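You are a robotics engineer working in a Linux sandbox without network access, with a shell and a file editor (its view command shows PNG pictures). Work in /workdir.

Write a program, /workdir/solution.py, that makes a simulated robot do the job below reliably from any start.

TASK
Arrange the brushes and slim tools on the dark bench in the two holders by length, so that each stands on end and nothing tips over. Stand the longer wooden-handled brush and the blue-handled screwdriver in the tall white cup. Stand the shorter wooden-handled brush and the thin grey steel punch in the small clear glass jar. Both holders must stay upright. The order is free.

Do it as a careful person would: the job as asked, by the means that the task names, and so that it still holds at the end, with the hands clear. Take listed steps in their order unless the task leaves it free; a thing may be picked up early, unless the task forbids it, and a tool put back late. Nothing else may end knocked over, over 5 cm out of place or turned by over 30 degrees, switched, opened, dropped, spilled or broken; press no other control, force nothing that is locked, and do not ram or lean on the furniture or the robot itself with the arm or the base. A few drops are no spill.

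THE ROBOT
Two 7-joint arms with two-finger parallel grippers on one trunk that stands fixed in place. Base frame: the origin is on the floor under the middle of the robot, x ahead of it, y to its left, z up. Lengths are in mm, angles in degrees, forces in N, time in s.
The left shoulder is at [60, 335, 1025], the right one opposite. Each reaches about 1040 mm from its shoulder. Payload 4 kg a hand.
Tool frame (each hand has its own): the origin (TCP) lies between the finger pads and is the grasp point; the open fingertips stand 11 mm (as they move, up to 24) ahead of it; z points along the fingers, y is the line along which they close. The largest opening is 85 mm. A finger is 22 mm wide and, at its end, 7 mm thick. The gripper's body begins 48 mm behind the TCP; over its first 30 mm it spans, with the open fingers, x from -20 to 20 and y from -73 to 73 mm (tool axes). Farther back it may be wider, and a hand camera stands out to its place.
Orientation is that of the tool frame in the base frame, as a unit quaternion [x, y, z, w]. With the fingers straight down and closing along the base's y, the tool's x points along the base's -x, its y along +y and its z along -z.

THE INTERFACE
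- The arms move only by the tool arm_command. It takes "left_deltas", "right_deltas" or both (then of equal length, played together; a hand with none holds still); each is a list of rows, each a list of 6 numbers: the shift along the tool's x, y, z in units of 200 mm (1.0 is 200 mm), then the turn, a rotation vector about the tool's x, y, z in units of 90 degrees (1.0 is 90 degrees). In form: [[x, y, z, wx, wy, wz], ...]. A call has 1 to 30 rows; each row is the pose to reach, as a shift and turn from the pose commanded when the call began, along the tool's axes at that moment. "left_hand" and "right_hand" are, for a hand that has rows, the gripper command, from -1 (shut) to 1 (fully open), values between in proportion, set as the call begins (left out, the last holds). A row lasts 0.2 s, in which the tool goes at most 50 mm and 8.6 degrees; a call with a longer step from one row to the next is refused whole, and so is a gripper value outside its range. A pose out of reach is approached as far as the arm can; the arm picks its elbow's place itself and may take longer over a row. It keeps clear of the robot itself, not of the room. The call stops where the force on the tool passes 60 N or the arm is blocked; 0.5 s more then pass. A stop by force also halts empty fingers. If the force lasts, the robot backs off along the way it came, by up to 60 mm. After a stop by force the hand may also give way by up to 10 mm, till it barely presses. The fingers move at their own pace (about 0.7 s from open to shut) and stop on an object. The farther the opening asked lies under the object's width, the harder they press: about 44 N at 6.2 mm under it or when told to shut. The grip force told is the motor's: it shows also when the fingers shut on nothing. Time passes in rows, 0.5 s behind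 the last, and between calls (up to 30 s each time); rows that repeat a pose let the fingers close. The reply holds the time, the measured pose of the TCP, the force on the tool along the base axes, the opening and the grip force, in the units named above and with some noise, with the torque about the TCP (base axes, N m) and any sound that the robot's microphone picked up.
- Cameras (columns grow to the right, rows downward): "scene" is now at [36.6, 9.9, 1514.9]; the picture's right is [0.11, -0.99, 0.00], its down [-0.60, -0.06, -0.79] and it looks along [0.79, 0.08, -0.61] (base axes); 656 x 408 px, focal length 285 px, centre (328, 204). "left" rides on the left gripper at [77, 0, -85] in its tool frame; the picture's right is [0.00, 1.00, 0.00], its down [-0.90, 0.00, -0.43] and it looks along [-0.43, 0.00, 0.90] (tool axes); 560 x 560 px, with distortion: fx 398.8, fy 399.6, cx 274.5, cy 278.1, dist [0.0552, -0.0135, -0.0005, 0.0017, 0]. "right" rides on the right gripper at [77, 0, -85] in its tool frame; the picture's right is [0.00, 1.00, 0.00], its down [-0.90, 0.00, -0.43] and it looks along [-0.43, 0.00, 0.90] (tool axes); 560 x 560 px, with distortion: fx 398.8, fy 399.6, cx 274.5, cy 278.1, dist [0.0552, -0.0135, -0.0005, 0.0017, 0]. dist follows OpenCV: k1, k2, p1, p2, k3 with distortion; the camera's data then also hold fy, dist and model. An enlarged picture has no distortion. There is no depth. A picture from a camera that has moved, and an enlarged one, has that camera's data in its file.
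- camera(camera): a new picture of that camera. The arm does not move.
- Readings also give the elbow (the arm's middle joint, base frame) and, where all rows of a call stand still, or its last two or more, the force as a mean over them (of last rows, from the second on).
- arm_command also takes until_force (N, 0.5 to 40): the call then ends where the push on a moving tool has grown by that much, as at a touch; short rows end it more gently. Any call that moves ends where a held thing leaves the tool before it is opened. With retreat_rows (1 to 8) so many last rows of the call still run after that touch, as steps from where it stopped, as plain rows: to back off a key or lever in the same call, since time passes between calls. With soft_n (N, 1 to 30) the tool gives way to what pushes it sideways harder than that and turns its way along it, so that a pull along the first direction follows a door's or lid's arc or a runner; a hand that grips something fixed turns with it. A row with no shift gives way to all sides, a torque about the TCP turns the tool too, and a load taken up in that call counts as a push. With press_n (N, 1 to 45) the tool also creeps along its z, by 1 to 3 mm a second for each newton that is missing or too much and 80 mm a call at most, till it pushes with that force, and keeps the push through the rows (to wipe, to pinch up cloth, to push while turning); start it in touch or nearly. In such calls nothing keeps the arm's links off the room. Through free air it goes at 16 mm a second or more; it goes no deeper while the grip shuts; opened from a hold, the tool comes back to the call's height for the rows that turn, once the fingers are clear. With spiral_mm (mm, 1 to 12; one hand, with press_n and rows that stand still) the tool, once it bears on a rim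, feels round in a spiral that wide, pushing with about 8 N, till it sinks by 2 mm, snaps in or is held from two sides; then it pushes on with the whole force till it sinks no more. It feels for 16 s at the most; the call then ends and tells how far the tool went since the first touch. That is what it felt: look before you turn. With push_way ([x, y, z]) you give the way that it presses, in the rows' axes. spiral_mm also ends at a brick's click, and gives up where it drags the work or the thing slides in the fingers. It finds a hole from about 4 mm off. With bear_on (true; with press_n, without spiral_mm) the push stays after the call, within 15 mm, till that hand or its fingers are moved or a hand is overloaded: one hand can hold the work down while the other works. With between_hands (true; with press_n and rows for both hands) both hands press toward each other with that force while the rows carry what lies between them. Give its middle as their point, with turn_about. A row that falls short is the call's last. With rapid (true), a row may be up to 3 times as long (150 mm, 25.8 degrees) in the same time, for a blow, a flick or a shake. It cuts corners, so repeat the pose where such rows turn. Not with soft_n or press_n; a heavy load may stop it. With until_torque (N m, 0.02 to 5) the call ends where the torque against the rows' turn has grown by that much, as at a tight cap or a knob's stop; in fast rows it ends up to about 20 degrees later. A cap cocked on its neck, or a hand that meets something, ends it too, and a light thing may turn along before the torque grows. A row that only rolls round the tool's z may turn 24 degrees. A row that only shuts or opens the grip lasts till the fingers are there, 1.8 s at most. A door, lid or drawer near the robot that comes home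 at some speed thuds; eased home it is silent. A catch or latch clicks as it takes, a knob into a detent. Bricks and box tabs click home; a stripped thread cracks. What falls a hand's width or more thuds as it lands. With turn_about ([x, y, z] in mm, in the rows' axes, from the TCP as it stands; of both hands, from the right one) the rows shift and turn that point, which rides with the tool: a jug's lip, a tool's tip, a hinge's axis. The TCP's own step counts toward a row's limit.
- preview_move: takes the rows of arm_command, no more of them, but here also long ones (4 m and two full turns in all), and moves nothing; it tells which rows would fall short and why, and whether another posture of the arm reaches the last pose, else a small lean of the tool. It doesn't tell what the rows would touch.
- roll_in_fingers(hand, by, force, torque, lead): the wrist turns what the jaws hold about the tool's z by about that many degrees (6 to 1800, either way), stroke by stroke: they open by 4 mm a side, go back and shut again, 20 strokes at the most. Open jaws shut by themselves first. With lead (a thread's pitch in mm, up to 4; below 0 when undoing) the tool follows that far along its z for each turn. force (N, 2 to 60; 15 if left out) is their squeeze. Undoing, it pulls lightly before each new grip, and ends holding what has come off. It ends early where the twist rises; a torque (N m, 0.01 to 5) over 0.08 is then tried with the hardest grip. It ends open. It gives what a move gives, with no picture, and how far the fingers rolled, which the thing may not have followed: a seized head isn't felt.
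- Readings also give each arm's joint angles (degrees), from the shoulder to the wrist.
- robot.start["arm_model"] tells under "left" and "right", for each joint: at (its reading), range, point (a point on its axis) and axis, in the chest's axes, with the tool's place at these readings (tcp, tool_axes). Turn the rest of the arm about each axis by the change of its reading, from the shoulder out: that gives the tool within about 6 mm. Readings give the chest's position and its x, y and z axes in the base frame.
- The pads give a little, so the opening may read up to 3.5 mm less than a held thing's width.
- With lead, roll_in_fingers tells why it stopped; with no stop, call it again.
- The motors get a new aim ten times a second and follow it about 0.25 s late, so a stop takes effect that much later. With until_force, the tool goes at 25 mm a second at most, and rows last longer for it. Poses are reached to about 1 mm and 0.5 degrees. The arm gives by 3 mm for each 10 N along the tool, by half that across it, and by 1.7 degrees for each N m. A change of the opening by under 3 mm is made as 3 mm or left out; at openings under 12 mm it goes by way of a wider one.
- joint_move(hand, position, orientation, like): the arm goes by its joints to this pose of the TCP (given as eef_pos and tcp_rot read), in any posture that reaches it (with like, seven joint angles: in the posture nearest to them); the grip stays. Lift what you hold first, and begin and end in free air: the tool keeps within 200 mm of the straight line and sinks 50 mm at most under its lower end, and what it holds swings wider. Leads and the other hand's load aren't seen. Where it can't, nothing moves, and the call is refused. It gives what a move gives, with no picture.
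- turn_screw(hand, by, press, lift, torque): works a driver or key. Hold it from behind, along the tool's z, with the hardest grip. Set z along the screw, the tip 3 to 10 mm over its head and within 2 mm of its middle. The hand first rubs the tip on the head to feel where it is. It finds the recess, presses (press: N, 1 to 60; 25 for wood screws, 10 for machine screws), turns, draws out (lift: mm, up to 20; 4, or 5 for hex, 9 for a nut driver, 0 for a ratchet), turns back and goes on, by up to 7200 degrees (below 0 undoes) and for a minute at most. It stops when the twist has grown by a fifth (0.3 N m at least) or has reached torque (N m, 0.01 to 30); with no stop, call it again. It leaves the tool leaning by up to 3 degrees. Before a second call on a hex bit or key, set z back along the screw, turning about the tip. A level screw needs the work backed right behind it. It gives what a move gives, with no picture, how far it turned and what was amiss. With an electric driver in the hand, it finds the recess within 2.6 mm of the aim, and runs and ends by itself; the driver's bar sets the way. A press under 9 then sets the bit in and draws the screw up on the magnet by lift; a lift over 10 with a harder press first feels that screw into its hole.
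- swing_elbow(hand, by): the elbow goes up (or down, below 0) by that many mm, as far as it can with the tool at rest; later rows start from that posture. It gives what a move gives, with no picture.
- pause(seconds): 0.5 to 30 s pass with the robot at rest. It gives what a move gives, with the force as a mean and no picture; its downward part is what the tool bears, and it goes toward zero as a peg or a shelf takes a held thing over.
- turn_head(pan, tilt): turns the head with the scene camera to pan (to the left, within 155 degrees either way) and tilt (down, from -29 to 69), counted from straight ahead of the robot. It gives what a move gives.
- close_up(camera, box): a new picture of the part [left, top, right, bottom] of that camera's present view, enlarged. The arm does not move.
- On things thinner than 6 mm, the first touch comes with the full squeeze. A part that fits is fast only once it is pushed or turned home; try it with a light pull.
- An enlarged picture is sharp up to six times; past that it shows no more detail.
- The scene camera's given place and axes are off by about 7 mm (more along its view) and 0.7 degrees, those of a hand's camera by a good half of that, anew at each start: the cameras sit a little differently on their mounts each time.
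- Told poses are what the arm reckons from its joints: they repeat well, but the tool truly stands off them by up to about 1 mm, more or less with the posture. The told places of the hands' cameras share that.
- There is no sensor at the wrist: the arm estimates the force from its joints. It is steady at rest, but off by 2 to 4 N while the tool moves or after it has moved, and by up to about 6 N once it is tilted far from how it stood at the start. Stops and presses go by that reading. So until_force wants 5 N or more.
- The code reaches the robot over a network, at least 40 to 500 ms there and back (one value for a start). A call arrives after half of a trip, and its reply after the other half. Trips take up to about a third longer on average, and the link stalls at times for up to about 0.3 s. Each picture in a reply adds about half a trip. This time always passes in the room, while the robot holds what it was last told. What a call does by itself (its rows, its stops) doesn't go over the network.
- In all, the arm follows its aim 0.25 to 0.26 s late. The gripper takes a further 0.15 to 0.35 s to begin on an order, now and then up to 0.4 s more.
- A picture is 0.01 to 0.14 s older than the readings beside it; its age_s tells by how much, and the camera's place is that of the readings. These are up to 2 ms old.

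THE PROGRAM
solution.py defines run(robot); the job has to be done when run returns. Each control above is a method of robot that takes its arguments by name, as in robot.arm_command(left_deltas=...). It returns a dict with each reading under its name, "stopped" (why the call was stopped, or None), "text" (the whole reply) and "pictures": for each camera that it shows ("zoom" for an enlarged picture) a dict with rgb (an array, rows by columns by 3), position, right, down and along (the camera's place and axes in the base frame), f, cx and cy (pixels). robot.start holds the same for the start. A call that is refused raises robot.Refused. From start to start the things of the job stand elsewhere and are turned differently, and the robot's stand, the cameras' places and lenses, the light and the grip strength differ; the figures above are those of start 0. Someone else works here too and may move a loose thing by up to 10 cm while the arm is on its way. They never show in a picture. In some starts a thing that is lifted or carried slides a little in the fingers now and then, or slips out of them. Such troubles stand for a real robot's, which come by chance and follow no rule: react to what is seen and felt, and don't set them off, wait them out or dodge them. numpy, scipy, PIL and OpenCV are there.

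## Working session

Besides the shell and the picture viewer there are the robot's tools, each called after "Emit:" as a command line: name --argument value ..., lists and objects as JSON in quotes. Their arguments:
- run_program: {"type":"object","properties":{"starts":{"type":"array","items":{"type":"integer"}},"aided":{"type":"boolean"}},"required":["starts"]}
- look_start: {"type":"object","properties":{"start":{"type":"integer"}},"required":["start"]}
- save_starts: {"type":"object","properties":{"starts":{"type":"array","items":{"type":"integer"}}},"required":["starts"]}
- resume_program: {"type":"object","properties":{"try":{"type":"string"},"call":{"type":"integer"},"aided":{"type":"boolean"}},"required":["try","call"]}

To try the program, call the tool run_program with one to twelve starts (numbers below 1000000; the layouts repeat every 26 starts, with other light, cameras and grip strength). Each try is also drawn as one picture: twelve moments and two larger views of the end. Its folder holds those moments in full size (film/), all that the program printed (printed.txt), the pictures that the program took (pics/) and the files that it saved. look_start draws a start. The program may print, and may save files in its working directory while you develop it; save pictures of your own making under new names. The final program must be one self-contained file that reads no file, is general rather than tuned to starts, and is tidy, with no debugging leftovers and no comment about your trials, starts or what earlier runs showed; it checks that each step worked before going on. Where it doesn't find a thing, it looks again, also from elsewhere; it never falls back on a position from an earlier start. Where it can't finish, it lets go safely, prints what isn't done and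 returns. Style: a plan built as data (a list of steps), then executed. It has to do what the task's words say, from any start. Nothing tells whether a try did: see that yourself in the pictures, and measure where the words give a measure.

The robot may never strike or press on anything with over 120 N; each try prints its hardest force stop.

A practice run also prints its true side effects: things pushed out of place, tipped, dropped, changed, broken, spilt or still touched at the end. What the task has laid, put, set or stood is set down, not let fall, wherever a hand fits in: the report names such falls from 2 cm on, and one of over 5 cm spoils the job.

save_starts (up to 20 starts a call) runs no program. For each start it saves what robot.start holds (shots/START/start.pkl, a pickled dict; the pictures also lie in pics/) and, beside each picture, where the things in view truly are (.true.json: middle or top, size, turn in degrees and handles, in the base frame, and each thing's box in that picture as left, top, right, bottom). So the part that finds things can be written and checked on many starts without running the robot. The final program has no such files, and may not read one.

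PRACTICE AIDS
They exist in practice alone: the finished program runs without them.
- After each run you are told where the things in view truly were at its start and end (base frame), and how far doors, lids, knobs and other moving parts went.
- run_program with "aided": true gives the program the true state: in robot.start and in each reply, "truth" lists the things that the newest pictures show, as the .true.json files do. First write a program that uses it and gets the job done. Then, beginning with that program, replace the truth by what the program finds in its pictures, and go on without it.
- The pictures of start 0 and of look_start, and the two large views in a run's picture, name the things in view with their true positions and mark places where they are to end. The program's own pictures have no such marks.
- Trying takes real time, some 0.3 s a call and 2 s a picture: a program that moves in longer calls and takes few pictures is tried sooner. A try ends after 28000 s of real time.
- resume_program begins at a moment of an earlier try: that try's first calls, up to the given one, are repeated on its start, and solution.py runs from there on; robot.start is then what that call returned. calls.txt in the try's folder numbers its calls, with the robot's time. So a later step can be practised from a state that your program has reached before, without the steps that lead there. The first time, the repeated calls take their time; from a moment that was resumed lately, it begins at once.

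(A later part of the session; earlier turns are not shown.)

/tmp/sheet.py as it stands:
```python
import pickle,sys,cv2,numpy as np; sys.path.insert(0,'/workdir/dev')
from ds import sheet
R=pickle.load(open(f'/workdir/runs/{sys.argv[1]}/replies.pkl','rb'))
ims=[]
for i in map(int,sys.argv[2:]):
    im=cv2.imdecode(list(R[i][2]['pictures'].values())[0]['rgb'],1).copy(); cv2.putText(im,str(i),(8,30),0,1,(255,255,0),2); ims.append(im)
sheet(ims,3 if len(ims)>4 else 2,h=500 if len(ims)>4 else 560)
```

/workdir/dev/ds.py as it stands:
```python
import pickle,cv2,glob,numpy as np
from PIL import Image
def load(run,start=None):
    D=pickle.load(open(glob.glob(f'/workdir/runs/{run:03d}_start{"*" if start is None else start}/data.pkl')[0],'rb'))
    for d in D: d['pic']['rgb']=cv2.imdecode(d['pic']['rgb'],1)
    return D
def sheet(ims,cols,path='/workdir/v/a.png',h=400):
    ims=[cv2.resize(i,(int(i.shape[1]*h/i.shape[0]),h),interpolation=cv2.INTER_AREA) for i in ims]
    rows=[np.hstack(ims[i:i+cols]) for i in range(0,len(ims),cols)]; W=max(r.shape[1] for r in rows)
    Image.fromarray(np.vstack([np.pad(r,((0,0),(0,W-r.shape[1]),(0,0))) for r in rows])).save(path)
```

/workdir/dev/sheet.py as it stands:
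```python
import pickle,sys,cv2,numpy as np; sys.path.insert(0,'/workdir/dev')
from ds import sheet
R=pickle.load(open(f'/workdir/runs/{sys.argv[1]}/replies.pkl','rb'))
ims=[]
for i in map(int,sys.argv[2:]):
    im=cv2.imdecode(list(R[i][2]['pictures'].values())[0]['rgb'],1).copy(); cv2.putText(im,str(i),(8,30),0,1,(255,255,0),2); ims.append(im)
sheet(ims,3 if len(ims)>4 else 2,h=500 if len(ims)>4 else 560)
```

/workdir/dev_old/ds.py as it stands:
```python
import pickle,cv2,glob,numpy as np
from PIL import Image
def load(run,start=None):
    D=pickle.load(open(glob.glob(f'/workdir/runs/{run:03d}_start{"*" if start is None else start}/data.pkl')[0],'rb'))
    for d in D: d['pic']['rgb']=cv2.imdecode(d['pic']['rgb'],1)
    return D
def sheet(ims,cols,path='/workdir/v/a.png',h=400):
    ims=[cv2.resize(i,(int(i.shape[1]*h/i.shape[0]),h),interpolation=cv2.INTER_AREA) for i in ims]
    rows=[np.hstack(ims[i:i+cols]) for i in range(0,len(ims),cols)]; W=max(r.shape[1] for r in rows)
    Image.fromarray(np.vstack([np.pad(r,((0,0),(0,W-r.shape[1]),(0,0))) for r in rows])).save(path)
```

```bash
cd /workdir; awk '/== fetch screwdriver/{f=1} f' runs/019_start63/trace.txt | cut -c1-200 | head -75; echo; grep -v " joint \| arm_c " runs/019_start64/trace.txt | sed -n 20,60p | cut -c1-170; python dev/sheet.py 019_start63 194 195
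```

```text
== fetch screwdriver cup
== take Style(hand='left', foot=1, tilt=27, skew=0, hold=None) cost 1.1
170 t393.1 joint r [827.1, -482.4, 1310.3] q[-10, 26, 17, 65, 113, -33, -102] dq2 w85.2 F[0.3, -0.8, -1.4] 
171 t396.3 joint r [669.3, -812.9, 1428.4] q[-32, 21, 8, 68, 85, 2, -75] dq4 w85.2 F[-1.4, 0.7, -4.1] 
172 t399.4 joint r [349.7, -977.9, 1374.4] q[-48, 16, 9, 70, 56, 33, -50] dq1 w85.2 F[-3.6, -1.3, -5.9] 
173 t402.6 joint r [121.1, -892.6, 1235.0] q[-65, 12, 6, 73, 28, 65, -25] dq2 w85.2 F[-0.5, 1.0, -2.9] 
174 t404.9 joint r [91.1, -689.2, 1177.4] q[-80, 7, 6, 75, -1, 98, 1] dq6 w85.2 F[1.3, -1.1, -0.9] 
175 t408.0 joint l [397.1, 671.8, 1152.1] q[-48, 20, 4, 63, -9, 94, 24] dq1 w85.2 F[0.0, -0.8, -0.6] 
176 t410.2 joint l [643.0, 401.5, 1110.7] q[-15, 33, 0, 51, -16, 88, 45] dq1 w85.2 F[-1.3, 0.7, 0.1] 
177 t413.2 joint l [651.5, -12.6, 1058.9] q[18, 46, -2, 40, -23, 83, 68] dq2 w85.2 F[0.1, 0.9, -0.9] 
178 t415.0 joint l [651.8, -13.2, 1018.5] q[18, 46, -3, 48, -23, 76, 71] dq3 w85.2 F[0.5, 1.0, -1.5] 
179 --- camera {'camera': 'left'}
      cup q0.17 [701.4, -134.3, 860.0] ERR[-104.6, 55.7] 0.5s
      screwdriver q0.77 [656.7, -92.4, 872.1] yaw-86 el0 up1.0 ERR[0.7, -0.4, 0.1] dyaw-0.3 tilt0 1.3s
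180 t419.2 arm_c l [651.9, -12.9, 1018.6] q[18, 46, -3, 48, -23, 76, 71] rows3 w46.4 F[0.7, 0.8, -1.3] 
181 t420.7 arm_c l [651.6, -14.5, 928.5] q[17, 49, -4, 58, -24, 63, 76] rows5 w46.4 F[1.1, -0.3, -0.9] 
182 --- camera {'camera': 'left'}
      screwdriver q0.73 [655.8, -92.3, 872.1] yaw-87 el0 up1.0 ERR[-0.2, -0.3, 0.1] dyaw-0.8 tilt0 1.2s
183 t424.6 arm_c l [650.8, -14.6, 894.5] q[18, 51, -4, 61, -26, 60, 79] rows8 w46.4 F[0.5, 0.1, -0.8] 
184 t426.2 arm_c l [651.1, -14.7, 889.3] q[18, 52, -4, 61, -26, 59, 79] rows5 w46.4 F[0.4, 0.2, -1.2] 
185 t427.9 arm_c l [651.2, -14.6, 889.4] q[18, 52, -4, 61, -26, 59, 79] rows3 w28.0 F[0.1, 0.2, -1.0] 
186 t429.7 arm_c l [651.3, -14.6, 928.6] q[18, 49, -3, 58, -25, 64, 76] rows6 w28.0 F[-0.5, 0.8, -2.4] 
187 t431.2 arm_c l [651.3, -15.0, 1018.7] q[18, 47, -3, 47, -23, 76, 70] rows5 w28.0 F[-0.4, -0.3, -2.9] 
188 --- camera {'camera': 'left'}
      held screwdriver q0.80 [655.8, -92.6, 1001.8] yaw-87 el-1 up1.0 ERR[-0.2, -0.6, 0.8] dyaw0.1 tilt0 foot moved [0.3, 0.7, 0.6] 0.6s
== insert screwdriver cup
      insertion (np.float64(1.27), np.float64(9.0)) 0.1s
189 t435.9 joint l [117.7, -179.2, 1074.2] q[41, 40, -37, 68, -23, 86, 18] dq1 w24.8 F[3.7, 0.2, -1.5] ['the right upper arm leant on something, up to 7 N']
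190 t437.6 joint l [335.4, -140.5, 1208.4] q[30, 23, -19, 60, -25, 84, 14] dq1 w24.4 F[0.1, 0.7, -4.1] 
191 t439.9 joint l [459.3, 27.5, 1411.5] q[18, 5, -2, 52, -29, 82, 10] dq2 w24.4 F[-0.2, 1.2, -2.7] 
192 t442.3 joint l [600.1, -70.1, 1293.4] q[26, 23, 5, 54, -36, 65, 19] dq2 w24.4 F[-0.4, -0.4, -3.2] 
193 t443.9 joint l [697.5, -153.3, 1112.6] q[34, 41, 12, 54, -44, 48, 29] dq1 w24.4 F[0.6, -0.3, -1.7] 
194 --- camera {'camera': 'left'}
      held screwdriver q0.35 [755.7, -200.6, 1133.5] yaw-33 el33 up0.8 ERR[3.7, -6.6, -9.5] dyaw-3.7 tilt64 foot moved [13.4, -1.6, -33.6] 0.6s
!!! insert 'screwdriver' 'cup': the screwdriver does not sit in the fingers as it should
== withdraw 
== insert screwdriver cup
      insertion (np.float64(1.03), np.float64(9.0)) 0.1s
195 --- camera {'camera': 'left'}
      held screwdriver q0.35 [756.1, -200.5, 1133.8] yaw-33 el33 up0.8 ERR[3.1, -6.5, -10.2] dyaw-3.8 tilt64 foot moved [13.3, -1.5, -33.2] 0.6s
!!! insert 'screwdriver' 'cup': the screwdriver does not sit in the fingers as it should
== withdraw 
== insert screwdriver cup
      insertion (np.float64(1.03), np.float64(9.0)) 0.1s
196 --- camera {'camera': 'left'}
      held screwdriver q0.35 [756.0, -200.3, 1134.4] yaw-33 el33 up0.8 ERR[3.0, -6.3, -9.6] dyaw-3.6 tilt64 foot moved [13.6, -1.6, -34.1] 0.7s
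!!! insert 'screwdriver' 'cup': the screwdriver does not sit in the fingers as it should
== withdraw 
== lay screwdriver
197 t448.9 joint l [696.0, -145.6, 1204.8] q[32, 41, 15, 37, -40, 62, 18] dq3 w24.4 F[-0.7, -0.7, -3.0] 
198 t451.4 joint l [273.1, -358.3, 1123.7] q[54, 47, -3, 40, -44, 79, 7] dq3 w24.4 F[0.0, 0.9, -3.8] 
199 t454.5 joint l [642.4, -183.4, 958.3] q[37, 52, -1, 46, -12, 56, 27] dq1 w24.0 F[-0.5, 0.2, -2.5] 
200 t457.3 arm_c l [641.9, -183.1, 908.3] q[36, 54, -2, 52, -12, 49, 28] rows11 w24.0 F[-0.2, 0.2, -2.3] 
201 t459.2 arm_c l [642.5, -183.6, 899.8] q[36, 55, -2, 53, -12, 48, 29] rows7 w24.0 F[-0.4, 0.9, 3.4] 
202 t461.2 arm_c l [642.5, -183.7, 899.7] q[36, 55, -2, 53, -12, 47, 29] rows28 w24.0 F[-0.4, 0.1, -1.0] ["stopped in row 7 (left hand): the force on the tool changed by as much as was asked; the comm
203 t463.0 arm_c l [642.5, -183.7, 899.9] q[36, 55, -2, 53, -12, 47, 29] rows3 w44.4 F[-0.1, -0.2, -1.3] 
204 t465.3 arm_c l [642.0, -184.1, 958.5] q[37, 52, -1, 46, -11, 57, 26] rows9 w44.4 F[-0.5, 0.7, -2.2] 
== locate cup
== locate jar
== locate screwdriver
== search screwdriver
205 t468.7 joint l [491.6, -165.1, 1077.0] q[41, 34, -5, 59, -8, 66, 28] dq2 w44.4 F[-0.5, 0.3, -2.3] 
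206 t470.3 joint l [335.9, -101.6, 1160.8] q[46, 15, -7, 71, -8, 77, 30] dq3 w44.4 F[-0.2, 0.6, -1.4] 
207 t472.5 joint l [490.8, 156.0, 1192.7] q[18, 9, 1, 72, -8, 83, 25] dq4 w44.4 F[-0.2, 0.6, -1.1] 
208 t474.7 joint l [463.8, 427.5, 1221.5] q[-12, 3, 6, 73, -6, 88, 18] dq8 w44.4 F[-0.8, -0.5, -1.3] 
209 t477.2 joint l [297.6, 605.3, 1245.0] q[-47, -2, 4, 74, -2, 93, 8] dq5 w44.4 F[0.4, -0.9, -0.9] 
210 t479.5 joint l [86.1, 637.3, 1264.0] q[-87, -8, -1, 76, -1, 98, 1] dq2 w44.4 F[-0.8, -0.6, -0.3] 
211 t481.1 joint l [91.7, 688.8, 1177.3] q[-85, 7, 0, 75, 0, 98, 0] dq1 w44.4 F[-1.2, -0.8, 0.0] 
212 t483.1 joint r [319.6, -696.4, 1112.8] q[-51, 14, 4, 79, 0, 81, 1] dq1 w85.2 F[1.9, 1.5, -0.1] 
213 t485.9 joint r [533.9, -540.2, 1048.3] q[-23, 20, 2, 83, 0, 64, 1] dq1 w85.2 F[-0.4, -2.4, -1.4] 
214 t488.1 joint r [630.0, -258.4, 985.0] q[6, 26, -1, 88, 0, 47, 1] dq1 w85.2 F[3.5, -0.9, -2.0] 
215 --- camera {'camera': 'right'}
      cup q0.20 [735.6, -264.4, 860.0] ERR[-70.4, -74.4] 0.4s
      screwdriver q0.71 [677.8, -254.0, 872.1] yaw-57 el0 up1.0 ERR[0.8, 1.0, 0.1] dyaw-0.4 tilt0 1.1s
== fetch screwdriver cup

      cup q0.83 [577.1, -25.5, 860.0] ERR[0.1, -0.5] 0.7s
      long brush q0.86 [613.6, -214.5, 875.0] yaw105 el0 up1.0 ERR[-0.4, -1.5, 0.0] dyaw0.2 tilt0 1.5s
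      short brush q0.81 [513.9, 177.4, 872.0] yaw104 el0 up1.0 ERR[0.9, -1.6, 0.0] dyaw-0.1 tilt0 0.9s
      screwdriver q0.70 [460.5, -172.0, 872.1] yaw-99 el0 up1.0 ERR[-0.5, -1.0, 0.1] dyaw-0.7 tilt0 1.2s
      punch q0.42 [626.2, 205.2, 865.2] yaw166 el0 up1.0 ERR[1.2, -6.8, 0.2] dyaw-0.3 tilt0 0.9s
== locate jar
== search jar
22 --- camera {'camera': 'right'}
      jar q0.54 [810.5, 21.3, 860.0] ERR[-0.5, -0.7] 0.7s
== locate short brush
== search short brush
24 --- camera {'camera': 'right'}
      cup q0.17 [576.7, -29.0, 860.0] ERR[-0.3, -4.0] 0.8s
      short brush q0.73 [513.1, 178.6, 872.0] yaw104 el0 up1.0 ERR[0.1, -0.4, 0.0] dyaw-0.0 tilt0 1.2s
      screwdriver q0.21 [405.0, -69.8, 872.1] yaw-39 el0 up1.0 ERR[-56.0, 101.2, 0.1] dyaw59.0 tilt0 1.4s
      punch q0.60 [623.6, 209.5, 865.2] yaw167 el0 up1.0 ERR[-1.4, -2.5, 0.2] dyaw0.7 tilt0 1.0s
== fetch short brush jar
== take Style(hand='left', foot=-1, tilt=35, skew=0, hold=None) cost 0.7
33 --- camera {'camera': 'left'}
      short brush q0.70 [513.4, 177.5, 872.0] yaw104 el0 up1.0 ERR[0.4, -1.5, 0.0] dyaw0.2 tilt0 1.2s
      punch q0.63 [678.0, 197.5, 865.2] yaw-14 el0 up1.0 ERR[53.0, -14.5, 0.2] dyaw-179.9 tilt0 0.8s
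36 --- camera {'camera': 'left'}
      short brush q0.76 [553.3, 138.2, 872.0] yaw105 el0 up1.0 ERR[-3.7, 1.2, 0.0] dyaw-0.4 tilt0 1.0s
      punch q0.20 [622.5, 211.4, 865.2] yaw169 el0 up1.0 ERR[-2.5, -0.6, 0.2] dyaw2.5 tilt0 0.8s
!!! fetch 'short brush' 'jar': the short brush does not lie as the grip was planned
== withdraw 
== locate cup
== locate jar
== locate short brush
== fetch short brush jar
== take Style(hand='left', foot=-1, tilt=27, skew=0, hold=None) cost 1.4
40 --- camera {'camera': 'left'}
      short brush q0.76 [579.2, 113.4, 872.0] yaw105 el0 up1.0 ERR[0.2, -1.6, 0.0] dyaw-0.3 tilt0 0.8s
      punch q0.52 [624.3, 208.9, 865.2] yaw167 el0 up1.0 ERR[-0.7, -3.1, 0.2] dyaw0.8 tilt0 0.8s
!!! fetch 'short brush' 'jar': the short brush does not lie as the grip was planned
== withdraw 
== locate cup
== locate jar
== locate short brush
== fetch short brush jar
== take Style(hand='left', foot=-1, tilt=43, skew=0, hold=None) cost 1.2
```

View /workdir/v/a.png

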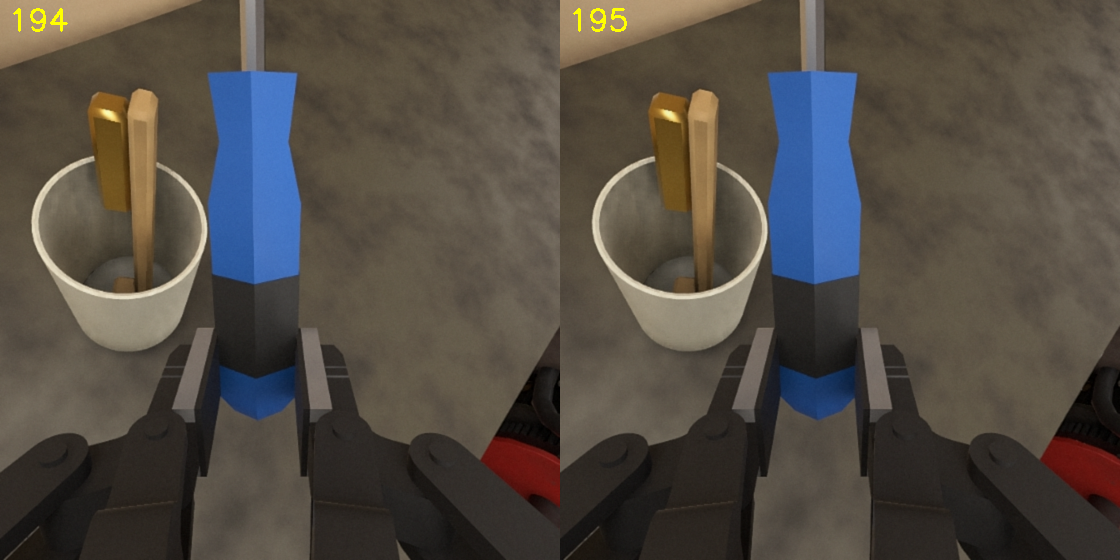

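```bash
cd /workdir; grep -l "leant" runs/*/trace.txt; grep -h "leant" runs/01[1-9]*/trace.txt | cut -c1-220 | head; ls runs/019_start63/film | head -20
```

```text
runs/019_start63/trace.txt
189 t435.9 joint l [117.7, -179.2, 1074.2] q[41, 40, -37, 68, -23, 86, 18] dq1 w24.8 F[3.7, 0.2, -1.5] ['the right upper arm leant on something, up to 7 N']
00_0s.png
01_21s.png
02_55s.png
03_79s.png
04_105s.png
05_138s.png
06_189s.png
07_239s.png
08_299s.png
09_375s.png
10_497s.png
11_599s.png
```

View /workdir/runs/019_start63/film.png

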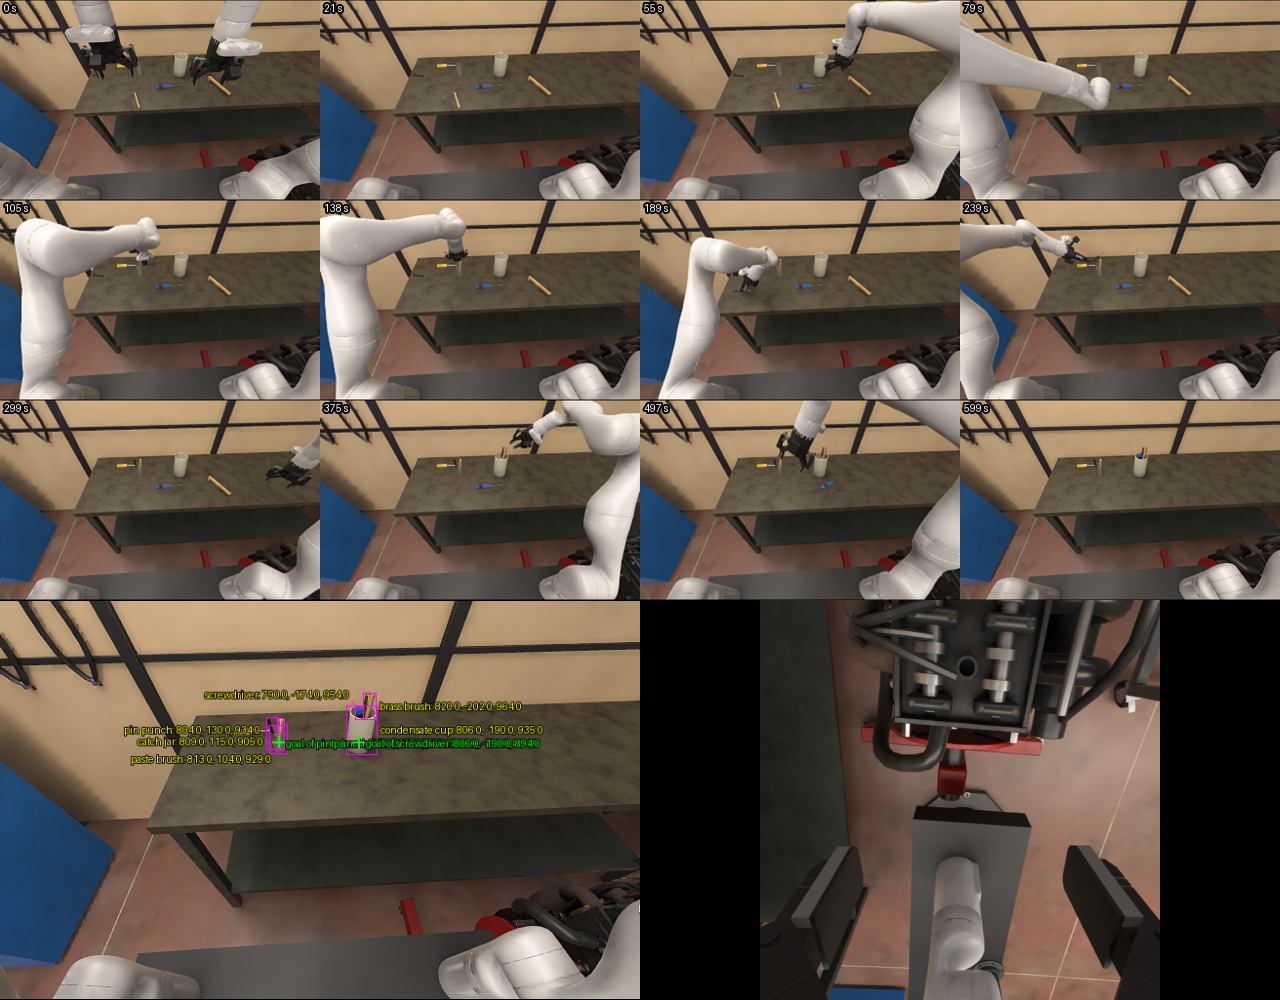

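```bash
cd /workdir; wc -l dev/p*.py; cat /tmp/mock2.txt | tail -30
```

```text
  216 dev/p1_shapes.py
  285 dev/p2_arm.py
  160 dev/p35_eyes.py
  308 dev/p3_vision.py
  266 dev/p4_plan.py
  392 dev/p5_run.py
   76 dev/p6_dev.py
 1703 total
--- 298 layout 6 long brush -> [ 669. -420.] yaw 112 gap 167
Done: all four stand in their holders.
    short:l-1/35/0 c0.6 s13 | punch:l+1/35/0 c0.8 s6 | long :r-1/27/0 c1.1 s25 | screw:r+1/27/0 c1.4 s9 sim 541s cpu 9s
--- 299 layout 6 punch -> [661.  38.] yaw -132 gap 74
Done: all four stand in their holders.
    short:l-1/35/0 c0.6 s13 | punch:l+1/18/12 c4.1 s6 | long :r-1/27/0 c1.1 s25 | screw:r+1/27/0 c1.4 s9 sim 535s cpu 9s
--- 300 layout 7 cup -> [561. 652.] yaw 0 gap 89
Done: all four stand in their holders.
    short:l-1/27/0 c1.1 s13 | punch:l+1/35/0 c0.6 s7 | long :l-1/35/0 c0.7 s25 | screw:l+1/18/0 c1.4 s10 sim 481s cpu 10s
--- 301 layout 7 long brush -> [595. 416.] yaw -42 gap 8
Done: all four stand in their holders.
    short:l-1/27/0 c1.1 s13 | punch:l+1/35/0 c0.6 s7 | long :l-1/18/0 c2.1 s25 | screw:l+1/18/0 c1.5 s7 sim 481s cpu 10s
--- 302 layout 8 screwdriver -> [ 719. -297.] yaw 27 gap 140
Done: all four stand in their holders.
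    short:r-1/18/0 c3.0 s13 | punch:l-1/30/0M-25 c1.2 | punch:r+1/35/0 c0.6 s7 | long :r-1/35/0 c0.3 s25 | screw:r+1/35/0 c0.5 s9 sim 574s cpu 18s
--- 303 layout 8 short brush -> [665.  39.] yaw -66 gap 22
Done: all four stand in their holders.
    short:l+1/27/0 c1.5 s12 | punch:l-1/30/0M-25 c1.2 | punch:r+1/35/0 c0.5 s6 | long :r-1/35/0 c0.3 s25 | screw:r+1/35/0 c0.7 s9 sim 603s cpu 18s
--- 304 layout 9 screwdriver -> [ 435. -160.] yaw -87 gap 136
Done: all four stand in their holders.
    short:l-1/35/0 c0.7 s13 | punch:r+1/35/0 c0.7 s6 | long :r+1/27/0 c1.0 s25 | screw:r+1/18/0 c2.2 s8 sim 563s cpu 10s
--- 305 layout 9 screwdriver -> [ 793. -174.] yaw 4 gap 7
Done: all four stand in their holders.
    short:l-1/35/0 c0.7 s13 | punch:r+1/35/0 c0.6 s6 | long :r+1/27/0 c1.1 s25 | screw:r+1/27/0 c2.1 s8 sim 533s cpu 9s
--- 306 layout 10 screwdriver -> [717. 129.] yaw -114 gap 152
Done: all four stand in their holders.
    short:l+1/35/0 c0.8 s12 | punch:l+1/27/0 c2.7 s6 | long :r+1/18/0 c1.3 s25 | screw:l+1/18/12 c3.8 s9 sim 550s cpu 8s
--- 307 layout 10 punch -> [864. 207.] yaw 84 gap 79
Done: all four stand in their holders.
    short:l+1/35/0 c0.8 s12 | punch:l-1/45/30M-25 c2.9 | punch:l+1/35/0 c1.5 s6 | long :r+1/18/0 c1.3 s25 | screw:l+1/18/0 c2.3 s9 sim 612s cpu 12s
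```

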